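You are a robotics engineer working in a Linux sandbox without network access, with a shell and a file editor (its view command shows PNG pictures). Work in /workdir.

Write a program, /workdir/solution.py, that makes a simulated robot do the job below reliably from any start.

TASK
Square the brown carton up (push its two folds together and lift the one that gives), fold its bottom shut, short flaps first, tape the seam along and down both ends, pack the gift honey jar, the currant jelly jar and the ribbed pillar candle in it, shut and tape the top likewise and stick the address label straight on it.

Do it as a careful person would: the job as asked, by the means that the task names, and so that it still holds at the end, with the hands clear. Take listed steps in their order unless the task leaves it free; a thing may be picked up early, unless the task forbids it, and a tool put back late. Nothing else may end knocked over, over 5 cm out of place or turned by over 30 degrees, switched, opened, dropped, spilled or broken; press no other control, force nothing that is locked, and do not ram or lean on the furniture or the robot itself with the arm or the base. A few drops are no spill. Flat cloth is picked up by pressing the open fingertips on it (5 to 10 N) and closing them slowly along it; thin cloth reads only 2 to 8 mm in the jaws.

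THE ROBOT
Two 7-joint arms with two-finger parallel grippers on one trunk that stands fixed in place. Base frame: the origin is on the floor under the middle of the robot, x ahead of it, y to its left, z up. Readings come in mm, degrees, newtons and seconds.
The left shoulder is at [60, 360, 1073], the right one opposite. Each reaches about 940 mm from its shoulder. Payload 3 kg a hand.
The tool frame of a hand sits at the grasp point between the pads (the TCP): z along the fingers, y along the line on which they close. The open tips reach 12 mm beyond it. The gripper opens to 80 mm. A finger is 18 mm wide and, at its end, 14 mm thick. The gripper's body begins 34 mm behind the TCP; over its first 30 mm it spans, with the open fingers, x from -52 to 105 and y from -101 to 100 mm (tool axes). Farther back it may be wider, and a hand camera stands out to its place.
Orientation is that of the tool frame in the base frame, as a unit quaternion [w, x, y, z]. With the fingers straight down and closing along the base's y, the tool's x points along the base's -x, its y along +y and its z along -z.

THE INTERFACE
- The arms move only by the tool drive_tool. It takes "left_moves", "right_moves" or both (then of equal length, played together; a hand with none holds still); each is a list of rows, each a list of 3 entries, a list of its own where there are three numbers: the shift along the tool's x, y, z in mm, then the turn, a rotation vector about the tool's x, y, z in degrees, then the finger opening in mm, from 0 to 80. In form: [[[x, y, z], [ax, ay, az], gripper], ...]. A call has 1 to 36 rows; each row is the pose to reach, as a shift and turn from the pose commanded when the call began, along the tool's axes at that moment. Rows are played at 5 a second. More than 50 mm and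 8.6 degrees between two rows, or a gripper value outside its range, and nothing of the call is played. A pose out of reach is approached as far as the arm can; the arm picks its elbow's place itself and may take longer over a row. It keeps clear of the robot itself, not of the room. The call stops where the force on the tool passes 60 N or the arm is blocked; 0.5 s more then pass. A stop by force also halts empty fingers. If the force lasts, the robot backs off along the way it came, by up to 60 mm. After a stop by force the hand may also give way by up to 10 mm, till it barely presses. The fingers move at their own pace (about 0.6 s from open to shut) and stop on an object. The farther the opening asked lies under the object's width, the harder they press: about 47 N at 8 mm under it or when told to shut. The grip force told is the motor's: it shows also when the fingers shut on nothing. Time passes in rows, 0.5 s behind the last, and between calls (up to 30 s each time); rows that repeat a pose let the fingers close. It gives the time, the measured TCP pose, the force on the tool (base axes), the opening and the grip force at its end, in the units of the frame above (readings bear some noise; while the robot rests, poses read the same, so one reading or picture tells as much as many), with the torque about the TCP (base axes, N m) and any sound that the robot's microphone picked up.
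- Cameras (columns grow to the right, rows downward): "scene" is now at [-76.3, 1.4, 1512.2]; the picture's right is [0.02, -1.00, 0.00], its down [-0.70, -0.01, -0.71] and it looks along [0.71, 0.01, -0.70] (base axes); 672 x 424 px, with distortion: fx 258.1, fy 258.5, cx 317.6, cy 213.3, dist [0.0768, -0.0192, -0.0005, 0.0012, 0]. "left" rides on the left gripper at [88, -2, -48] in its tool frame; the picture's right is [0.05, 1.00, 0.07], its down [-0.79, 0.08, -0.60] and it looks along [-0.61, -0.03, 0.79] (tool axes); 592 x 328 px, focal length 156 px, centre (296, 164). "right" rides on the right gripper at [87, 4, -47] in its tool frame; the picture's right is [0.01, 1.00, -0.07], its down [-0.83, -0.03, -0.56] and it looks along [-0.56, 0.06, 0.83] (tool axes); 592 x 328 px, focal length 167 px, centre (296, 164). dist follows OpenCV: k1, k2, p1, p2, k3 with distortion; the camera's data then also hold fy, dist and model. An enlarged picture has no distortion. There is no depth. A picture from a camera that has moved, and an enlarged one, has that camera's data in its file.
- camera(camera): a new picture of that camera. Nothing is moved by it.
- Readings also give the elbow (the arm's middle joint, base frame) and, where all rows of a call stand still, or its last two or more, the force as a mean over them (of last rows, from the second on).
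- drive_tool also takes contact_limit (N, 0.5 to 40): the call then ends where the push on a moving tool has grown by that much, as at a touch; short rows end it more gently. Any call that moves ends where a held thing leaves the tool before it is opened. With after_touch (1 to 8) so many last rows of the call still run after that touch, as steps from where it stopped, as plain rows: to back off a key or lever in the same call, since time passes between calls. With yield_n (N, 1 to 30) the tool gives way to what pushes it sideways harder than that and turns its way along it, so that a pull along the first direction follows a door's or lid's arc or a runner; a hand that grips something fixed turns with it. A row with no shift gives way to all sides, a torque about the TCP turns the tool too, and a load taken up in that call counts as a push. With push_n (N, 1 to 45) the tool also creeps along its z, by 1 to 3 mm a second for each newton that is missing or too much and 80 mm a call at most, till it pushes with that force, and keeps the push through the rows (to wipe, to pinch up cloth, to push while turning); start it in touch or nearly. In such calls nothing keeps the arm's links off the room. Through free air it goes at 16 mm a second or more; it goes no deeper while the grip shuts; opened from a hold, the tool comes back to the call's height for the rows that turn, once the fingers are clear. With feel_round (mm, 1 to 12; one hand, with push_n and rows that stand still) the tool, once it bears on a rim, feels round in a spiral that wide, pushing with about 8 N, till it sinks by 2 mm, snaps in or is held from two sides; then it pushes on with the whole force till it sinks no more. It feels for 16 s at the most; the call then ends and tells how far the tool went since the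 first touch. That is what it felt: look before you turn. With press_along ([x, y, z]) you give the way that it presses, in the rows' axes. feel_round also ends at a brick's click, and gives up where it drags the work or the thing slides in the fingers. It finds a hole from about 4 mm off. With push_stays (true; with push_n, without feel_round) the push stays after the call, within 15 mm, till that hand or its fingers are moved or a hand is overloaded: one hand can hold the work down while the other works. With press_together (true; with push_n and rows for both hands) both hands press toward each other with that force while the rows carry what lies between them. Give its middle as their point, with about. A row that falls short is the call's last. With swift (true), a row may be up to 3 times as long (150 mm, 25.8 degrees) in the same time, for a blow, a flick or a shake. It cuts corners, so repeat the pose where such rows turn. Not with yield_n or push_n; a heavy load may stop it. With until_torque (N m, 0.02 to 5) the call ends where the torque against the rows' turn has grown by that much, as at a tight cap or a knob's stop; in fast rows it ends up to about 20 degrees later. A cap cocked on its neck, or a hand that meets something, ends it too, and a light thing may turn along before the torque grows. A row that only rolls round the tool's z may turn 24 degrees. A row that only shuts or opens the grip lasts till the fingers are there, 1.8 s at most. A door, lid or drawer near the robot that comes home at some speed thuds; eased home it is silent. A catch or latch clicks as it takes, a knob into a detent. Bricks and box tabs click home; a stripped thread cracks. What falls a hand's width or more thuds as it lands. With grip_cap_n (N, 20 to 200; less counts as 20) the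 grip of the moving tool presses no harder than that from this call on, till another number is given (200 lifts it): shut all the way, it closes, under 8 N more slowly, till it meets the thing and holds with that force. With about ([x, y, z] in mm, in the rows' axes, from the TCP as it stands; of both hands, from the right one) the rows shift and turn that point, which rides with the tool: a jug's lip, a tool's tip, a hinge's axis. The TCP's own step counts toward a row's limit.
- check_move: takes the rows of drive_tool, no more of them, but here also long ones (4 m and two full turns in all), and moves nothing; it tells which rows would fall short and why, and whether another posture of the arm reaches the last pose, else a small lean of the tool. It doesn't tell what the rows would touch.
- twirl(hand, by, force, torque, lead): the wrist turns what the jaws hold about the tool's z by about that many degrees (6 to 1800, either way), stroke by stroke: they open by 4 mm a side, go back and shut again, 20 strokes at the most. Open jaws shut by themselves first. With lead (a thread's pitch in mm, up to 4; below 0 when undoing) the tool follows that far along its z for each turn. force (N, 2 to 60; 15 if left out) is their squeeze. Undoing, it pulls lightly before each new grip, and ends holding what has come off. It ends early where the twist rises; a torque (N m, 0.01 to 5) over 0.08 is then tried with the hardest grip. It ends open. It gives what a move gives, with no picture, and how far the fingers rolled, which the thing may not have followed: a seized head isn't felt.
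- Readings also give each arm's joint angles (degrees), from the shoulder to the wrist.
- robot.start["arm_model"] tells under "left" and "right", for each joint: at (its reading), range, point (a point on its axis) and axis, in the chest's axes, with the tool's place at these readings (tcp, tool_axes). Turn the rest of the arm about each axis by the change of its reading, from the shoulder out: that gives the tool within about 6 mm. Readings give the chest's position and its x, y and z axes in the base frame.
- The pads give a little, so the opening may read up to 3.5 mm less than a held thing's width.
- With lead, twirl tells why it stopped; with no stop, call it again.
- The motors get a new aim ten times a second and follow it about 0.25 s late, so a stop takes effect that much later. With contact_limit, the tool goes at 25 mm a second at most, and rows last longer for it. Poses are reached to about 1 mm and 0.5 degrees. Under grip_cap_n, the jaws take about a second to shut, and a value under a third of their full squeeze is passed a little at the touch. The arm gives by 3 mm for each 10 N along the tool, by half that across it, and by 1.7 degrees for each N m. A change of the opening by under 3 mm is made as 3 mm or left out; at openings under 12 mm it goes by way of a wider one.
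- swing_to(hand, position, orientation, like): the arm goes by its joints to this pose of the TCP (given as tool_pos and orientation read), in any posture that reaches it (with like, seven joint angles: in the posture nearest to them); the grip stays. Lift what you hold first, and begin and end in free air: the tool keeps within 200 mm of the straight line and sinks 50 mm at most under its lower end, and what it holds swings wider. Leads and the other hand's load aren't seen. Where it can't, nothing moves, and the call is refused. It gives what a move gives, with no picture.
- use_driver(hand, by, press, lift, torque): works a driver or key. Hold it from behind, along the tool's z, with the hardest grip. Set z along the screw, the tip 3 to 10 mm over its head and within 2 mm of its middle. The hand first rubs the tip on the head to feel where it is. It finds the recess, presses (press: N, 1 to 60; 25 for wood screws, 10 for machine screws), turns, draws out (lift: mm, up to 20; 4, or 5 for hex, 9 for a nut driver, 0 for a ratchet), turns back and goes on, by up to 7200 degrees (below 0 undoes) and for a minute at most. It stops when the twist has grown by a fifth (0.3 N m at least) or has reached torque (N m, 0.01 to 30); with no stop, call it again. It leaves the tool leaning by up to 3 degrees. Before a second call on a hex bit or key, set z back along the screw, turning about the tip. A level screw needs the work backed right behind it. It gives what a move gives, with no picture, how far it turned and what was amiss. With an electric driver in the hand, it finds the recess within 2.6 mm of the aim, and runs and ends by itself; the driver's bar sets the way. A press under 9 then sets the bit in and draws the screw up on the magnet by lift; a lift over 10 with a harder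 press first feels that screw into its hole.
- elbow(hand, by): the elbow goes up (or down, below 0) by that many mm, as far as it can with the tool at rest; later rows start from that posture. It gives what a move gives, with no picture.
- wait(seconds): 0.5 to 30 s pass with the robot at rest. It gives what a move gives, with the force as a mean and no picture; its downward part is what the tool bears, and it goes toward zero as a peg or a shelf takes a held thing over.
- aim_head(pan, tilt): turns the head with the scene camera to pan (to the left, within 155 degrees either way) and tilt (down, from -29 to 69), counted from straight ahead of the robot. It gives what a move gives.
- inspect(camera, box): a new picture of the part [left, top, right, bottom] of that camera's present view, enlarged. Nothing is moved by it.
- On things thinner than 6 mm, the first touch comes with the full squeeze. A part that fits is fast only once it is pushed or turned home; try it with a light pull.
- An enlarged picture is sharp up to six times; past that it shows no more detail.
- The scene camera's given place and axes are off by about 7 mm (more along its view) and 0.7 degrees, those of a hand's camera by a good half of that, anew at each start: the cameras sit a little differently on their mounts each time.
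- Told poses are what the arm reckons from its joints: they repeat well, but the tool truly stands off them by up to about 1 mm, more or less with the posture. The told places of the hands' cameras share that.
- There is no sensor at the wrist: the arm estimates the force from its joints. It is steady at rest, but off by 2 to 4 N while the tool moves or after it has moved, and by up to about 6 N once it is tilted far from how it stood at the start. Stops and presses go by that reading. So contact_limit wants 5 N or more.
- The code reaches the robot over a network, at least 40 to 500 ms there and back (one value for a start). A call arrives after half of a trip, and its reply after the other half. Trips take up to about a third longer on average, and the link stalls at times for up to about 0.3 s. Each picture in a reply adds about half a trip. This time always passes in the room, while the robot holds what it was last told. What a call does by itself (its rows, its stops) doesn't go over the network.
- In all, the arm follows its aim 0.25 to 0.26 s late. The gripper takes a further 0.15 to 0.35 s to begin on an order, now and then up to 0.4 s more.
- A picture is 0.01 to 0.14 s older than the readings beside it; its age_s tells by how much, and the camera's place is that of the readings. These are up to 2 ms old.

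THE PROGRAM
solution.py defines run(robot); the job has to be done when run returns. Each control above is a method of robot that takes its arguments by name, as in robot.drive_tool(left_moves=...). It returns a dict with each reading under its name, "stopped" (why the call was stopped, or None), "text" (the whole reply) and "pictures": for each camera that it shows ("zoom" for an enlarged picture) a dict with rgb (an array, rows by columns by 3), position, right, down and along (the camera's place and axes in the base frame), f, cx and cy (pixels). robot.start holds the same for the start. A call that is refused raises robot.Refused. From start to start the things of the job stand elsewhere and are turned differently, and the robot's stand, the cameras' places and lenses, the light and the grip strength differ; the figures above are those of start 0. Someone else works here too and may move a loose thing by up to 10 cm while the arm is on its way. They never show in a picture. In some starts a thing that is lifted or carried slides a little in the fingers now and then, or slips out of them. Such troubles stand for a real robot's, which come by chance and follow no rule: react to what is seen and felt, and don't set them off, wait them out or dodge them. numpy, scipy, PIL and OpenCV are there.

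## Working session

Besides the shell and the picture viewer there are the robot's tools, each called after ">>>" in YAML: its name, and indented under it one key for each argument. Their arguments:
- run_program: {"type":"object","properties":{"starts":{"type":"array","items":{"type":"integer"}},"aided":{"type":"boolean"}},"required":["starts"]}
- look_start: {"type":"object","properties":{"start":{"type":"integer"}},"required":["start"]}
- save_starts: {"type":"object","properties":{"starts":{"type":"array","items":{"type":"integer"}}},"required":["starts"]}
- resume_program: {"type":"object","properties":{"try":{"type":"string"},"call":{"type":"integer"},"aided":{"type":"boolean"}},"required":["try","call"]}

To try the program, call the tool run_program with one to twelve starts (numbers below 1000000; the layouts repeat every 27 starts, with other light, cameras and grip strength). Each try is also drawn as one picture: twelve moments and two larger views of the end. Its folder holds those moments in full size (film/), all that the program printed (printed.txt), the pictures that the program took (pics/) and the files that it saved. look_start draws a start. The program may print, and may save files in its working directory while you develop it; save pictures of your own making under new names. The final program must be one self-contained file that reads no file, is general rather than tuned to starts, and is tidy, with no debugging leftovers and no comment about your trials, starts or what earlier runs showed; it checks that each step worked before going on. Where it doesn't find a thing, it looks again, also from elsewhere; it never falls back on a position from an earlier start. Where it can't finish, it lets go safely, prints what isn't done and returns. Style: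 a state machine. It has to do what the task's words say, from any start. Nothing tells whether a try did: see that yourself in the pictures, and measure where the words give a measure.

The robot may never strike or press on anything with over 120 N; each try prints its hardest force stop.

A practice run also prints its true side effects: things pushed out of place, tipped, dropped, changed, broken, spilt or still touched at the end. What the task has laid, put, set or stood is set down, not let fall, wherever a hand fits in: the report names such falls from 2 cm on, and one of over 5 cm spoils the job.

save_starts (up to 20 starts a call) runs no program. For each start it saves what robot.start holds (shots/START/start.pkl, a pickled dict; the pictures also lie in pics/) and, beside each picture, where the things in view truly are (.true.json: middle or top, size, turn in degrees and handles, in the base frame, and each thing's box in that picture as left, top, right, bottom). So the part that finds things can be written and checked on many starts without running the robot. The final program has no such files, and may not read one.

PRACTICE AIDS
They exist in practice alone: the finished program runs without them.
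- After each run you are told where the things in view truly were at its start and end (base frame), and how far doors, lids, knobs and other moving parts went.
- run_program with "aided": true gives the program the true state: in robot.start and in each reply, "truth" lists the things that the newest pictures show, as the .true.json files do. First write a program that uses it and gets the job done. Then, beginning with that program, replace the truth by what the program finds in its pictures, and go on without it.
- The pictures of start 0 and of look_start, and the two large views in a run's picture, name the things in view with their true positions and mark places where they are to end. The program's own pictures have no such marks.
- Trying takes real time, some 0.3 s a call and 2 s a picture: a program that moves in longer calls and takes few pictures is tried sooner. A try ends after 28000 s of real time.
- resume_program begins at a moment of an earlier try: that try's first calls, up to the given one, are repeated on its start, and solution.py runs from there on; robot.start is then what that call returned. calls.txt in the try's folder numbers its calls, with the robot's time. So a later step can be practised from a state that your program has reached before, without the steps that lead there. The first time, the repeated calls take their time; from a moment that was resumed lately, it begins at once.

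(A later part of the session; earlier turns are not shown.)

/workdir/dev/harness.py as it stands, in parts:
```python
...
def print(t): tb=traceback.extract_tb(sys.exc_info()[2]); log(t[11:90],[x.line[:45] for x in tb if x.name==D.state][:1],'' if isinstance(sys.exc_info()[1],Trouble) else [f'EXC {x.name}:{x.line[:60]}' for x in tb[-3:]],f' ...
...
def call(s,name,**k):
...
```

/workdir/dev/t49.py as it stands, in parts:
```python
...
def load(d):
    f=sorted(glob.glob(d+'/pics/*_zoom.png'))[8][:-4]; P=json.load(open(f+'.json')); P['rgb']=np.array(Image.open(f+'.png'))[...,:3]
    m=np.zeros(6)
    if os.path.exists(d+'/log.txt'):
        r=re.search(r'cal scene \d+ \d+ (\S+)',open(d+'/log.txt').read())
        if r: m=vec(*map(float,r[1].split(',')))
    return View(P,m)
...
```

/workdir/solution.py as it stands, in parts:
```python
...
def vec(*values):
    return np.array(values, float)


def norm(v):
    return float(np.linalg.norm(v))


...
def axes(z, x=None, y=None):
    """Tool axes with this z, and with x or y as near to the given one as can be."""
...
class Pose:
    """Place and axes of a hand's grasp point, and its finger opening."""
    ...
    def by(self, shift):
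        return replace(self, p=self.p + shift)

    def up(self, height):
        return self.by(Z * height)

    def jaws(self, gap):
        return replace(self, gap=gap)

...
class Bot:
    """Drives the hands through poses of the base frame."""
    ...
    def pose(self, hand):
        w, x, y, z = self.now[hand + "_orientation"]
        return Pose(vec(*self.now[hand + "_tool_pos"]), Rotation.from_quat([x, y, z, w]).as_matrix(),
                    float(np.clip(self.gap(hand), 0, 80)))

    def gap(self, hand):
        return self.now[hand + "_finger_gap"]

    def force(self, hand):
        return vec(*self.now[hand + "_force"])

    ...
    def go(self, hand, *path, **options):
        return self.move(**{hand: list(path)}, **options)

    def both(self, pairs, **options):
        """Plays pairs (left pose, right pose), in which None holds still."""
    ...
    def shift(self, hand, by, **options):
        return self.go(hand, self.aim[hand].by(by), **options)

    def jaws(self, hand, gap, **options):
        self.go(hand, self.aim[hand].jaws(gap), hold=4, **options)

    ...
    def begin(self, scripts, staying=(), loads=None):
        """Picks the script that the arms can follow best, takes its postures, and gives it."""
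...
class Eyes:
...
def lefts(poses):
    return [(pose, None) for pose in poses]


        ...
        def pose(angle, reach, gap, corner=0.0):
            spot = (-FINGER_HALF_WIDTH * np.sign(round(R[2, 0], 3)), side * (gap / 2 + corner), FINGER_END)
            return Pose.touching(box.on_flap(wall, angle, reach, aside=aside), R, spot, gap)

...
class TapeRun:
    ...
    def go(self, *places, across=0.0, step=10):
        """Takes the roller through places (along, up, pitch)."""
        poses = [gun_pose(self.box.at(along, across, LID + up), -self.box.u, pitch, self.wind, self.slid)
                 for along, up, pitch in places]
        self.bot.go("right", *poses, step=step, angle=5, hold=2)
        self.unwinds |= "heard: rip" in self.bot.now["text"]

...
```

View /tmp/m.png

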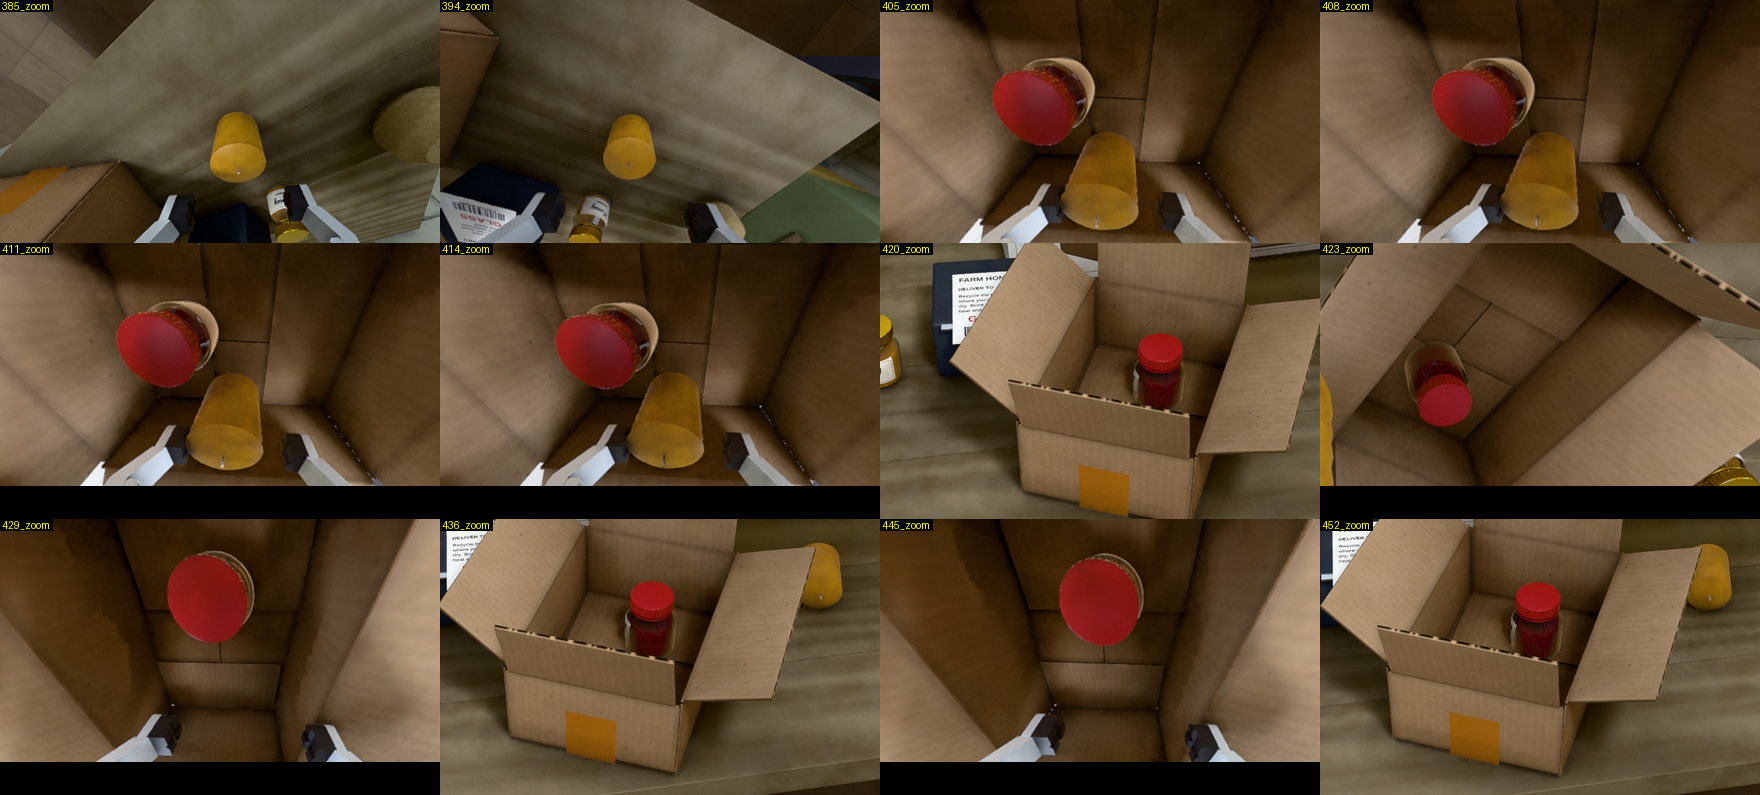

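```bash
cd /workdir/dev; P=../runs/135_start703362/pics; for n in 394 405 423 429; do python -c "
import json;d=json.load(open('$P/${n}_zoom.json'));print($n,{k:d[k] for k in d if k in('position','camera','of')})"; done; sed -n '347,359p' ../runs/135_start703362/calls.txt | tr '\n' ';'; echo; grep -l "part_with" ../runs/*/trace.txt | while read f; do awk -v f=$f '/insp.*part_with|part_with.*insp/{ if ($1-p==3) print f, $1; p=$1 }' $f; done | head; grep -c "good pil.*FAIL" ../runs/*/log.txt | grep -v ":0"; sed -n 1,129p src/30_bot.py
```

```text
394 {'position': [559.8, 65.6, 910.8]}
405 {'position': [634.5, -217.0, 897.7]}
423 {'position': [434.7, -326.3, 1194.2]}
429 {'position': [701.8, -240.9, 911.5]}
347 748.3 s drive_tool;348 748.3 s inspect;349 751.8 s drive_tool;350 754.2 s drive_tool;351 755.4 s drive_tool;352 759.4 s drive_tool;353 762.1 s drive_tool;354 763.9 s drive_tool;355 765.9 s drive_tool;356 766.7 s drive_tool;357 768.5 s drive_tool;358 768.5 s inspect;359 771.2 s drive_tool;
../runs/086_start17/trace.txt 361
../runs/086_start17/trace.txt 364
../runs/086_start17/trace.txt 367
../runs/086_start3/trace.txt 391
../runs/086_start3/trace.txt 394
../runs/086_start3/trace.txt 397
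../runs/089_start16/trace.txt 387
../runs/089_start33/trace.txt 427
../runs/089_start33/trace.txt 430
../runs/089_start33/trace.txt 433
../runs/070_start0/log.txt:7
../runs/070_start8/log.txt:2
../runs/074_start17/log.txt:4
../runs/086_start14/log.txt:1
../runs/086_start2/log.txt:2
../runs/089_start33/log.txt:7
../runs/089_start36/log.txt:2
../runs/094_start92/log.txt:1
../runs/099_start0/log.txt:2
../runs/099_start98/log.txt:3
../runs/104_start114/log.txt:2
../runs/108_start171/log.txt:2
../runs/124_start217/log.txt:1
../runs/125_start217/log.txt:1
../runs/130_start224/log.txt:2


# ---------------------------------------------------------------- moving the robot

PARKED = {"left": Pose(vec(400, 450, 1300), axes(-Z, y=Y), 80),
          "right": Pose(vec(400, -450, 1300), axes(-Z, y=Y), 80)}


@dataclass
class Plan:
    """Paths for one or both hands, and the postures to begin them in."""
    margin: float
    paths: dict
    postures: dict
    choice: int


class Bot:
    """Drives the hands through poses of the base frame."""

    def __init__(self, robot):
        self.robot = robot
        self.now = dict(robot.start)
        self.arms = {}
        self.aim = {}
        self.floor = 800.0
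        for hand in HANDS:
            self.arms[hand] = Arm(robot.start["arm_model"][hand], np.array(self.now["chest position"]),
                                  self.now["chest axes"])
            self.aim[hand] = self.pose(hand)
        self.home = {hand: self.joints(hand) for hand in HANDS}

    def call(self, name, **arguments):
        try:
            reply = getattr(self.robot, name)(**arguments)
        except self.robot.Refused as refusal:
            raise Trouble(f"the robot refused {name}: {refusal}") from None
        self.now.update(reply)
        return reply

    def pose(self, hand):
        w, x, y, z = self.now[hand + "_orientation"]
        return Pose(vec(*self.now[hand + "_tool_pos"]), Rotation.from_quat([x, y, z, w]).as_matrix(),
                    float(np.clip(self.gap(hand), 0, 80)))

    def gap(self, hand):
        return self.now[hand + "_finger_gap"]

    def force(self, hand):
        return vec(*self.now[hand + "_force"])

    def torque(self, hand):
        return vec(*self.now[hand + "_torque"])

    def joints(self, hand):
        return vec(*self.now[hand + "_joint angles"])

    def settle(self, hand):
        """Takes the hand to be where it is measured; true while it bears on nothing."""
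        self.aim[hand] = self.pose(hand).jaws(self.aim[hand].gap)

    def move(self, step=40.0, angle=7.5, hold=0, **arguments):
        """Plays the paths given as left= and right= together. Tells whether a touch ended them."""
        paths = {hand: arguments.pop(hand) for hand in HANDS if hand in arguments}
        rows = {hand: [self.aim[hand]] for hand in paths}
        for i in range(max(len(path) for path in paths.values())):
            legs = {hand: (rows[hand][-1], path[min(i, len(path) - 1)]) for hand, path in paths.items()}
            count = max(a.steps_to(b, step, angle) for a, b in legs.values())
            for hand, (a, b) in legs.items():
                rows[hand] += [a.toward(b, k / count) for k in range(1, count + 1)]
        rows = {hand: poses[1:] + poses[-1:] * hold for hand, poses in rows.items()}
        while any(rows.values()):
            count = min(36, *(len(poses) for poses in rows.values()))
            while any(self._turned_far(hand, poses[:count]) for hand, poses in rows.items()):
                count -= 1
            if self._play({hand: poses[:count] for hand, poses in rows.items()}, arguments):
                return True
            rows = {hand: poses[count:] for hand, poses in rows.items()}
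        return False

    def _turned_far(self, hand, poses):
        return any(norm(turn_between(self.aim[hand].R, pose.R)) > 160 for pose in poses)

    def _play(self, rows, options):
        moves = {}
        for hand, poses in rows.items():
            start = self.aim[hand]
            moves[hand + "_moves"] = [[(start.R.T @ (pose.p - start.p)).tolist(),
                                       turn_between(start.R, pose.R).tolist(), float(pose.gap)]
                                      for pose in poses]
        stopped = self.call("drive_tool", **moves, **options)["stopped"]
        for hand, poses in rows.items():
            self.aim[hand] = poses[-1]
        short = [hand for hand in rows if self.pose(hand).steps_to(self.aim[hand], 25, 9) > 1]
        if stopped or short:
            for hand in HANDS if stopped else rows:
                self.settle(hand)
        if short and not stopped and "push_n" not in options:
            raise Trouble(f"the {short[0]} hand fell short")
        if stopped and "as much as was asked" not in stopped:
            raise Trouble(stopped)
        return bool(stopped)

    def go(self, hand, *path, **options):
        return self.move(**{hand: list(path)}, **options)

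    def both(self, pairs, **options):
        """Plays pairs (left pose, right pose), in which None holds still."""
        paths = {}
        for hand, poses in zip(HANDS, zip(*pairs)):
            if any(poses):
                last = self.aim[hand]
                paths[hand] = [last := pose or last for pose in poses]
        return self.move(**paths, **options)

    def gently(self, pairs, limit=26):
        """Plays pairs slowly, and gives up where a hand meets more resistance than limit."""
        if self.both(pairs, step=10, hold=2, contact_limit=limit):
            raise Trouble("a hand met something in its way")

    def reach(self, pairs, limit=9, leeway=4):
        """Plays pairs slowly up to a touch, and gives up where that comes more than leeway short of their end."""
        self.both(pairs, step=10, hold=2, contact_limit=limit)
        require(all(norm(goal.p - self.aim[hand].p) < leeway for hand, goal in zip(HANDS, pairs[-1]) if goal),
                "a hand met something in its way")

    def shift(self, hand, by, **options):
        return self.go(hand, self.aim[hand].by(by), **options)
```

```bash
cd /workdir/dev; for r in 086_start17:355:368 089_start16:381:389 089_start33:421:434; do IFS=: read d a b <<<$r; echo == $d; awk -v a=$a -v b=$b '$1>=a&&$1<=b&&$3!="insp"' ../runs/$d/trace.txt | sed -E 's/^([0-9]+) [^|]*\|(.*\|)? ([lr]\* [^|]*)\|.*( TOUCH)?$/\1 \3/' | cut -c1-70; done; grep -h -B1 -A2 "good pil.*FAIL" ../runs/089_start33/log.txt ../runs/074_start17/log.txt ../runs/070_start0/log.txt | cut -c1-130 | head -40
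```

```text
== 086_start17
355 l* 642,-139,811 F-1,1,1 T-0.1,-0.2,0 g61.4/0 
356 l* 642,-139,808 F-1,1,1 T-0.3,-0.1,0 g61.4/0 
357 l* 640,-139,851 F-1,2,-1 T-0.4,-0.1,0 g61.4/0 
359 l* 641,-140,806 F-4,2,6 T-0.3,-0.3,0.1 g61.4/0 
360 l* 640,-139,851 F-1,2,0 T-0.2,-0.1,0 g61.4/0 
362 l* 642,-140,806 F0,1,1 T-0.3,0.1,0.1 g61.4/0 
363 l* 640,-138,851 F-2,2,-1 T-0.2,-0.1,0 g61.4/0 
365 l* 641,-138,807 F-2,0,1 T-0.1,-0.2,0.1 g61.4/0 
366 l* 641,-139,851 F0,1,1 T-0.2,-0.1,0 g61.4/0 
368 720s wait back_off  | l 641,-139,850 F0,2,1 T-0.2,-0.1,0 g61.4/0 |
== 089_start16
381 l* 595,-158,826 F2,1,1 T-0.2,0.3,-0.1 g61.3/0 
382 l* 596,-159,823 F2,0,2 T-0.1,0.4,-0.2 g61.3/0 
383 l* 595,-159,861 F0,0,-1 T0,0.2,-0.5 g61.3/0 
385 l* 595,-159,821 F2,-2,7 T-0.1,0.5,-0.1 g61.3/0 
386 l* 595,-159,861 F-1,-2,0 T0.2,-0.1,-0.2 g61.3/0 
388 l* 595,-159,990 F1,-2,-1 T0.1,0.3,-0.4 g61.3/0 
389 l* 476,120,1076 F0,0,-1 T0,0,-0.1 g61.3/0 
== 089_start33
421 l* 621,-167,817 F2,-2,2 T0.1,0.1,0.1 g65.1/0 
422 l* 621,-168,816 F0,-2,5 T0.1,-0.1,0 g65.1/0 
423 l* 618,-168,849 F2,-3,-2 T0.3,0.2,-0.2 g62.1/0 
425 l* 621,-168,816 F1,-3,1 T0.3,0.2,0 g65.1/0 
426 l* 617,-168,850 F1,-3,-2 T0.3,0.1,0.1 g62.1/0 
428 l* 619,-168,816 F1,-3,2 T0.1,0.2,0.1 g65.1/0 
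429 l* 618,-168,850 F1,-2,-3 T0.3,0.2,-0.1 g62.1/0 
431 l* 620,-168,816 F0,-4,4 T0.1,0.1,0 g65.1/0 
432 l* 618,-168,849 F2,-3,-2 T0.5,0.2,-0.2 g62.1/0 
434 966s wait back_off  | l 618,-168,849 F2,-3,-2 T0.5,0.2,-0.2 g62.1/
   plan 5/7 margin -11
   good pil [619.0, -168.0, 784.0]0 FAIL
   good pil [619.0, -168.0, 784.0]0 FAIL
   good pil [619.0, -168.0, 784.0]0 FAIL
   good pil [619.0, -168.0, 784.0]0 FAIL
pack: the pillar candle does not stand where it was set down ['self.carry(good, place, scripts)']  @433
=find_good@437
   good pil [619.0, -168.0, 784.0]0 FAIL
=pack@441
   good pil e -10,5
--
=find_good@450
   good pil [619.0, -168.0, 784.0]0 FAIL
=pack@454
pack: a hand met something in its way ['self.carry(good, place, scripts)']  @459
=find_good@463
   good pil [619.0, -168.0, 784.0]0 FAIL
=pack@467
   good pil e -11,6
--
=survey@41
   good pil [629.0, 197.0, 768.0]0 FAIL
=clear_way@45
 [54] carry:17 l 710,124,902 F-0,0,0 g2 STOP  row 4 (left hand): the held thing left the tool; the commanded pose is now
--
=survey@60
   good pil [629.0, 197.0, 768.0]0 FAIL
=clear_way@64
=survey@82
   good pil [629.0, 197.0, 768.0]0 FAIL
=nudge@86
=survey@94
   good pil [629.0, 197.0, 768.0]0 FAIL
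=square@98
   lyin 710,-173,-63,88 e 0,-0,-0,0,-7 fit 0.53
--
=pack@269
   good pil [697.0, -110.0, 776.0]0 FAIL
Trouble in pack: the pillar candle is not to be seen
=pack@286
```

```bash
cd /workdir/dev; cat > xc.py <<'E'

def run(robot):
    bot=Bot(robot); h='right'; eyes=None
    def st(tag,pic=False):
        r=bot.call('camera',camera=h) if not pic else bot.call('inspect',camera=h,box=[200,150,400,262])
        T=r.get('truth'); T=T if isinstance(T,list) else list(T.values()) if T else []
        c=[t for t in T if 'candle' in str(t)]
        print(tag,np.round(bot.pose(h).p,1),np.round(bot.force(h),1),bot.gap(h),c and {k:c[0][k] for k in c[0] if k in('centre','tilt','yaw')},flush=True)
    st('held',1)
    bot.aim[h]=bot.aim[h].jaws(0); down=bot.aim[h].jaws(bot.gap(h)+18)
    bot.jaws(h,down.gap); st('open',1)
    for d in (3,7,12,16):
        print(bot.go(h,down.up(-d),step=5,contact_limit=12)); st(f'deeper {d}',d==16)
        bot.go(h,down.up(40).jaws(62),step=12,hold=2); st('up',1)
    for i in range(4): bot.call('wait',seconds=5); st('wait')
E
cat src/[1-5]*.py xc.py > ../solution.py; grep -n "truth" harness.py | head -5
```

```text
10:class D: n=0; verbose=False; truth={}; state=''
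18:    if 'truth' in o:
19:        t=o['truth']; t=t.get('things',t) if isinstance(t,dict) else t
20:        if name in('camera','inspect','aim_head'): D.truth={x['name']:x for x in t}
38:    T=D.truth; out=[]
```

```bash
cd /workdir/dev; sed -i "s/T=r.get('truth'); T=T if isinstance(T,list) else list(T.values()) if T else \[\]/T=r.get('truth') or []; T=T.get('things',T) if isinstance(T,dict) else T/; s/'candle' in str(t)/'candle' in t['name']/" xc.py; cat src/[1-5]*.py xc.py > ../solution.py
```

```text
(no output)
```

>>> resume_program:
  try: "135_start703362"
  call: 354
  aided: true

```text
start 703362: the program ran to its end; ended at 807 s after 27 calls; force stops 0; side effects: parcel candle is still touched; parcel candle does not stay where it was left; picture: runs/136_start703362/film.png
truly, at the start (base frame, mm): brown carton middle [629.0, -263.0, 749.0], turned -63.0 degrees; gift honey jar middle [785.0, 79.0, 782.0], turned -113.0 degrees; brown carton inside top [591.0, -281.0, 831.0], turned -63.0 degrees; currant jelly jar middle [586.0, -28.0, 782.0], turned 139.0 degrees; ribbed pillar candle middle [683.0, 98.0, 777.0], turned 156.0 degrees; address label middle [793.0, -45.0, 822.0], turned -93.0 degrees; parcel string ball middle [728.0, 262.0, 777.0], turned -65.0 degrees; brown carton left bottom flap middle [539.0, -274.0, 756.0], turned to 0.0 degrees (shut 90.0, open 0.0); brown carton front bottom flap middle [549.0, -302.0, 749.0], turned to 0.0 degrees (shut 90.0, open 0.0); brown carton left wall middle [615.0, -236.0, 756.0], turned to 2.0 degrees (shut 90.0, open 0.0); brown carton back bottom flap middle [621.0, -445.0, 759.0], turned to 0.0 degrees (shut 90.0, open 0.0); brown carton left top flap middle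 [691.0, -198.0, 756.0], turned to 0.0 degrees (shut 90.0, open 0.0); label feeder middle [819.0, -46.0, 785.0], turned -93.0 degrees
truly, at the end (base frame, mm): brown carton middle [694.0, -106.0, 797.0], turned -27.0 degrees; gift honey jar middle [785.0, 79.0, 782.0], turned -113.0 degrees; brown carton inside top [657.0, -179.0, 755.0], turned -27.0 degrees; currant jelly jar middle [697.0, -210.0, 789.0], turned 138.0 degrees; ribbed pillar candle middle [680.0, -148.0, 825.0], turned -159.0 degrees; address label middle [793.0, -45.0, 822.0], turned -93.0 degrees; brown carton front top flap middle [708.0, -78.0, 872.0], turned to -49.9 degrees (shut 90.0, open 0.0); brown carton front bottom flap middle [676.0, -142.0, 749.0], turned to 90.0 degrees (shut 90.0, open 0.0); brown carton left bottom flap middle [597.0, -147.0, 753.0], turned to 89.7 degrees (shut 90.0, open 0.0); brown carton right top flap middle [759.0, -231.0, 882.0], turned to 0.2 degrees (shut 90.0, open 0.0); brown carton left wall middle [560.0, -130.0, 797.0], turned to 87.6 degrees (shut 90.0, open 0.0); brown carton right bottom flap middle [723.0, -214.0, 753.0], turned to 89.7 degrees (shut 90.0, open 0.0); brown carton back bottom flap middle [644.0, -219.0, 749.0], turned to 90.0 degrees (shut 90.0, open 0.0); brown carton left top flap middle [549.0, -125.0, 880.0], turned to -17.5 degrees (shut 90.0, open 0.0); brown carton back wall middle [626.0, -255.0, 797.0], turned to 92.4 degrees (shut 90.0, open 0.0); brown carton right wall middle [759.0, -231.0, 797.0], turned to 87.6 degrees (shut 90.0, open 0.0)
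truly, parts that move: brown carton left bottom flap turns from 90 (shut) to 0 (open) degrees: 0 at the start, -0.8 to 113.2 on the way, 89.7 at the end; brown carton front bottom flap turns from 90 (shut) to 0 (open) degrees: 0 at the start, -135.2 to 90.3 on the way, 90 at the end; brown carton left wall turns from 90 (shut) to 0 (open) degrees: 2 at the start, 2 to 135 on the way, 87.6 at the end; brown carton back bottom flap turns from 90 (shut) to 0 (open) degrees: 0 at the start, -6.2 to 90.3 on the way, 90 at the end; brown carton left top flap turns from 90 (shut) to 0 (open) degrees: 0 at the start, -40.3 to 21.6 on the way, -17.5 at the end; brown carton front top flap turns from 90 (shut) to 0 (open) degrees: 0 at the start, -97.6 to 3.3 on the way, -49.9 at the end; brown carton back wall turns from 90 (shut) to 0 (open) degrees: 178 at the start, 45 to 178 on the way, 92.4 at the end; brown carton back top flap turns from 90 (shut) to 0 (open) degrees: 0 at the start, -133.4 to 4 on the way, -69.7 at the end
held [ 676.4 -142.9  813.5] [ 0.5 -1.3 -0.6] 47.4 {'centre': [676.0, -144.0, 787.0], 'yaw': -159.0, 'tilt': 0}
open [ 676.3 -143.   813.2] [ 0.2 -1.2  0.2] 65.4 {'centre': [683.0, -148.0, 787.0], 'yaw': -159.0, 'tilt': 2}
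False
deeper 3 [ 675.9 -143.5  811.6] [-0.2 -1.8  3.9] 65.4 {'centre': [682.0, -148.0, 785.0], 'yaw': -159.0, 'tilt': 2}
up [ 676.4 -143.9  853.2] [ 1.2 -1.3 -2.9] 62.4 {'centre': [682.0, -148.0, 827.0], 'yaw': -159.0, 'tilt': 2}
True
deeper 7 [ 676.7 -143.   810.9] [ 0.8 -3.1  2.3] 65.4 {'centre': [684.0, -148.0, 785.0], 'yaw': -159.0, 'tilt': 2}
up [ 675.5 -143.2  852.5] [ 0.4 -1.1 -1.2] 62.4 {'centre': [681.0, -148.0, 827.0], 'yaw': -159.0, 'tilt': 2}
True
deeper 12 [ 676.9 -143.2  811.1] [-0.5 -2.2  0.2] 65.4 {'centre': [684.0, -148.0, 785.0], 'yaw': -159.0, 'tilt': 1}
up [ 675.4 -142.6  852. ] [ 1.2 -0.5 -0.8] 62.4 {'centre': [680.0, -147.0, 826.0], 'yaw': -159.0, 'tilt': 2}
True
deeper 16 [ 677.  -141.9  809. ] [ 0.6 -1.4  3.4] 65.4 {'centre': [684.0, -147.0, 783.0], 'yaw': -159.0, 'tilt': 1}
up [ 674.9 -143.3  851.7] [ 0.8 -0.7  0.2] 62.4 {'centre': [680.0, -148.0, 825.0], 'yaw': -159.0, 'tilt': 2}
wait [ 674.9 -143.2  851.6] [ 0.9 -0.7  0.2] 62.4 {'centre': [680.0, -148.0, 825.0], 'yaw': -159.0, 'tilt': 2}
wait [ 674.9 -143.2  851.6] [ 0.9 -0.6  0.2] 62.4 {'centre': [680.0, -148.0, 825.0], 'yaw': -159.0, 'tilt': 2}
wait [ 674.9 -143.2  851.6] [ 0.9 -0.7  0.2] 62.4 {'centre': [680.0, -148.0, 825.0], 'yaw': -159.0, 'tilt': 2}
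wait [ 674.9 -143.3  851.6] [ 0.9 -0.6  0.1] 62.4 {'centre': [680.0, -148.0, 825.0], 'yaw': -159.0, 'tilt': 2}
```

```bash
cd /workdir/dev; python - <<'E'
s=open('xc.py').read()
s=s[:s.index("    for d in (3,7,12,16)")]
open('xc0.py','w').write(s)
E
cat > xc1.py <<'E'
    bot.jaws(h,0,grip_cap_n=20); st('shut'); bot.jaws(h,80); st('open80')
    bot.jaws(h,down.gap)
    x=down.R[:,0]
    for d in (8,14,18,22,26,30):
        print(bot.go(h,down.up(6).by(-x*d),step=5,contact_limit=12,hold=2)); st(f'back {d}')
    bot.go(h,down.up(6),step=5,hold=2); st('return')
    bot.go(h,down.up(40).jaws(62),step=12,hold=2); st('up',1)
E
cat src/[1-5]*.py xc0.py xc1.py > ../solution.py
```

```text
(no output)
```

>>> resume_program:
  try: "135_start703362"
  call: 354
  aided: true

```text
start 703362: the program ran to its end; ended at 786 s after 24 calls; force stops 0; side effects: parcel candle is still touched; picture: runs/137_start703362/film.png
truly, at the start (base frame, mm): brown carton middle [629.0, -263.0, 749.0], turned -63.0 degrees; gift honey jar middle [785.0, 79.0, 782.0], turned -113.0 degrees; brown carton inside top [591.0, -281.0, 831.0], turned -63.0 degrees; currant jelly jar middle [586.0, -28.0, 782.0], turned 139.0 degrees; ribbed pillar candle middle [683.0, 98.0, 777.0], turned 156.0 degrees; address label middle [793.0, -45.0, 822.0], turned -93.0 degrees; parcel string ball middle [728.0, 262.0, 777.0], turned -65.0 degrees; brown carton left bottom flap middle [539.0, -274.0, 756.0], turned to 0.0 degrees (shut 90.0, open 0.0); brown carton front bottom flap middle [549.0, -302.0, 749.0], turned to 0.0 degrees (shut 90.0, open 0.0); brown carton left wall middle [615.0, -236.0, 756.0], turned to 2.0 degrees (shut 90.0, open 0.0); brown carton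 back bottom flap middle [621.0, -445.0, 759.0], turned to 0.0 degrees (shut 90.0, open 0.0); brown carton left top flap middle [691.0, -198.0, 756.0], turned to 0.0 degrees (shut 90.0, open 0.0); label feeder middle [819.0, -46.0, 785.0], turned -93.0 degrees
truly, at the end (base frame, mm): brown carton middle [703.0, -87.0, 797.0], turned -31.0 degrees; gift honey jar middle [785.0, 79.0, 782.0], turned -113.0 degrees; brown carton inside top [661.0, -157.0, 755.0], turned -31.0 degrees; currant jelly jar middle [699.0, -195.0, 789.0], turned 137.0 degrees; ribbed pillar candle middle [681.0, -148.0, 827.0], turned -159.0 degrees; address label middle [793.0, -45.0, 822.0], turned -93.0 degrees; brown carton front top flap middle [719.0, -61.0, 872.0], turned to -49.9 degrees (shut 90.0, open 0.0); brown carton front bottom flap middle [682.0, -122.0, 749.0], turned to 90.0 degrees (shut 90.0, open 0.0); brown carton right top flap middle [759.0, -216.0, 882.0], turned to 0.2 degrees (shut 90.0, open 0.0); brown carton back wall middle [624.0, -231.0, 797.0], turned to 92.4 degrees (shut 90.0, open 0.0); brown carton back bottom flap middle [645.0, -196.0, 749.0], turned to 90.0 degrees (shut 90.0, open 0.0); brown carton right bottom flap middle [724.0, -197.0, 753.0], turned to 89.7 degrees (shut 90.0, open 0.0); brown carton right wall middle [759.0, -217.0, 797.0], turned to 87.6 degrees (shut 90.0, open 0.0); brown carton left bottom flap middle [603.0, -121.0, 753.0], turned to 89.7 degrees (shut 90.0, open 0.0); brown carton left wall middle [567.0, -102.0, 797.0], turned to 87.6 degrees (shut 90.0, open 0.0); brown carton left top flap middle [557.0, -96.0, 880.0], turned to -17.5 degrees (shut 90.0, open 0.0)
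truly, parts that move: brown carton left bottom flap turns from 90 (shut) to 0 (open) degrees: 0 at the start, 0 to 89.7 on the way, 89.7 at the end; brown carton front bottom flap turns from 90 (shut) to 0 (open) degrees: 0 at the start, 0 to 90 on the way, 90 at the end; brown carton left wall turns from 90 (shut) to 0 (open) degrees: 2 at the start, 2 to 87.6 on the way, 87.6 at the end; brown carton back bottom flap turns from 90 (shut) to 0 (open) degrees: 0 at the start, 0 to 90 on the way, 90 at the end; brown carton left top flap turns from 90 (shut) to 0 (open) degrees: 0 at the start, -17.5 to 0 on the way, -17.5 at the end; brown carton front top flap turns from 90 (shut) to 0 (open) degrees: -49.9 at the start, -51.1 to -49.9 on the way, -49.9 at the end; brown carton right bottom flap turns from 90 (shut) to 0 (open) degrees: 89.7 at the start, 89.7 to 89.7 on the way, 89.7 at the end; brown carton right wall turns from 90 (shut) to 0 (open) degrees: 87.6 at the start, 87.6 to 87.6 on the way, 87.6 at the end
held [ 676.4 -142.9  813.5] [ 0.5 -1.3 -0.6] 47.4 {'centre': [676.0, -144.0, 787.0], 'yaw': -159.0, 'tilt': 0}
open [ 676.3 -142.9  813.2] [ 0.3 -1.4  0. ] 65.4 {'centre': [683.0, -148.0, 787.0], 'yaw': -159.0, 'tilt': 2}
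shut [ 676.  -142.9  812.8] [ 0.5 -1.4  0.8] 47.7 {'centre': [675.0, -144.0, 787.0], 'yaw': -159.0, 'tilt': 2}
open80 [ 675.9 -143.2  813.2] [-0.2 -0.8 -1.9] 79.8 {'centre': [689.0, -151.0, 787.0], 'yaw': -159.0, 'tilt': 2}
False
back 8 [ 679.2 -136.4  818.5] [-0.5  0.1 -1.5] 65.7 {'centre': [686.0, -141.0, 793.0], 'yaw': -159.0, 'tilt': 2}
False
back 14 [ 682.5 -130.8  819.3] [ 0.6 -3.5 -0.2] 65.7 {'centre': [689.0, -136.0, 793.0], 'yaw': -159.0, 'tilt': 2}
False
back 18 [ 684.1 -126.9  819.1] [-0.6 -1.2  0.8] 65.7 {'centre': [691.0, -132.0, 793.0], 'yaw': -159.0, 'tilt': 2}
False
back 22 [ 685.7 -124.   818.5] [ 0.  -2.  -0.5] 65.7 {'centre': [693.0, -129.0, 793.0], 'yaw': -159.0, 'tilt': 2}
False
back 26 [ 687.6 -119.7  819. ] [-0.7 -2.8 -1.4] 65.7 {'centre': [695.0, -125.0, 793.0], 'yaw': -159.0, 'tilt': 2}
False
back 30 [ 689.8 -117.3  819.1] [-1.2 -3.3 -1.8] 65.7 {'centre': [697.0, -122.0, 793.0], 'yaw': -159.0, 'tilt': 2}
return [ 676.2 -143.   819.1] [ 0.4  1.2 -0.9] 65.7 {'centre': [683.0, -148.0, 793.0], 'yaw': -159.0, 'tilt': 2}
up [ 675.8 -143.7  853.1] [ 0.8 -2.4 -2.2] 61.5 {'centre': [681.0, -148.0, 827.0], 'yaw': -159.0, 'tilt': 2}
```

```bash
cd /workdir/dev
cat > xs.py <<'E'

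def run(robot):
    bot=Bot(robot); h='left'; out=open('cling.txt','w'); rng=np.random.default_rng(int(abs(robot.start['left_tool_pos'][0]*10)))
    def where(name):
        T=bot.call('camera',camera=h).get('truth') or []; T=T.get('things',T) if isinstance(T,dict) else T
        return vec(*[t for t in T if name in t['name']][0]['centre'])
    T=robot.start['truth']; T=T.get('things',T) if isinstance(T,dict) else T
    R=axes(-Z,y=Y)
    for good,mid,span in ((CANDLE,29.5,(-9,4)),(JELLY,34.5,(-6,7))):
        c=vec(*[t for t in T if good.name in t['name']][0]['centre']); table=c[2]-mid; z0=c[2]
        top=Pose(vec(*c[:2],table+good.grip),R,66)
        bot.both(bot.begin([{'a':lefts([top.up(150),top.up(30)]),'b':lefts([top])}])['a'])
        for i,dz in enumerate(np.linspace(*span,66)):
            p=Pose(vec(*c[:2],table+good.grip+dz)+X*rng.uniform(-2,2),R,66)
            bot.go(h,p,p,p,p.jaws(0),step=10,hold=4,grip_cap_n=28); g=bot.gap(h); z=bot.pose(h).p[2]-table
            bot.go(h,p.jaws(0).up(10),p.jaws(0).up(3),p.jaws(0).up(3),p.up(3),step=10,hold=4)
            n=where(good.name); stuck=norm((n-p.p)[1])>4
            print(good.name[:3],f'{z:.1f} g{g}',(n-p.p)[:2].round(),n[2]-z0,'STUCK' if stuck else '',file=out,flush=True)
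            d=0
            while stuck and d<14:
                bot.go(h,p.up(-d),step=3,hold=2); f=bot.force(h)[2]; bot.go(h,p.up(10),step=5,hold=1); n=where(good.name); stuck=n[2]-z0>2
                print('   push',d,f,n[2]-z0,file=out,flush=True); d+=1.5
            c=n
        bot.shift(h,Z*150)
E
cat src/[1-5]*.py xs.py > ../solution.py; grep -B2 -A8 "FAIL" ../runs/086_start17/log.txt | cut -c1-120 | head -24;  grep -A2 "FAIL" ../runs/086_start3/log.txt ../runs/089_start16/log.txt | cut -c1-120 | head -12
```

```text
=stand_up@121
=find_tube@132
   lyin 699,-104,-26,88 fit 0.27 FAIL
   upri 684,-143,-26,88 [nan,nan,nan,nan] tilt 90 e 8,-5,1,-5 [1,-1,0,-1] fit 0.54
=spread@134
   upri 680,-146,-19,88 [nan,nan,nan,nan] tilt 90 e 10,-6,0,-5 [0,-1,-1,-80] fit 0.49
=fold_short@153
   upri 700,-136,-26,88 [nan,nan,nan,nan] tilt 90 e -0,-2,0,-0 [60,60,-3,-70] fit 0.53
=fold_long@184
   upri 704,-134,-26,88 [90,90,90,90] tilt 90 e 0,-0,1,1 [-0,-0,-2,1] fit 0.46
=fetch_gun@209
--
   plan 0/4 margin -70
   plan 0/6 margin -70
   good hon [645.0, -140.0, 780.0]0 FAIL
   good hon [645.0, -140.0, 780.0]0 FAIL
   good hon [645.0, -140.0, 780.0]0 FAIL
   good hon [645.0, -140.0, 780.0]0 FAIL
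pack: the honey jar does not stand where it was set down ['self.carry(good, place, scripts)']  @367
=find_good@371
   good hon [645.0, -140.0, 780.0]0 FAIL
=pack@375
   plan 1/2 margin -119
   plan 0/6 margin -70
../runs/086_start3/log.txt:   lyin 663,-105,-26,88 fit 0.24 FAIL
../runs/086_start3/log.txt-   upri 648,-144,-26,88 [nan,nan,nan,nan] tilt 90 e 10,-5,0,-7 [-1,1,-0,-0] fit 0.58
../runs/086_start3/log.txt-=spread@139
--
../runs/086_start3/log.txt:   good hon [592.0, -158.0, 778.0]0 FAIL
../runs/086_start3/log.txt:   good hon [592.0, -158.0, 778.0]0 FAIL
../runs/086_start3/log.txt:   good hon [592.0, -158.0, 778.0]0 FAIL
../runs/086_start3/log.txt:   good hon [592.0, -158.0, 778.0]0 FAIL
../runs/086_start3/log.txt-pack: the honey jar does not stand where it was set down ['self.carry(good, place, scripts)']
../runs/086_start3/log.txt-=find_good@401
--
../runs/086_start3/log.txt:   good hon [592.0, -158.0, 778.0]0 FAIL
```

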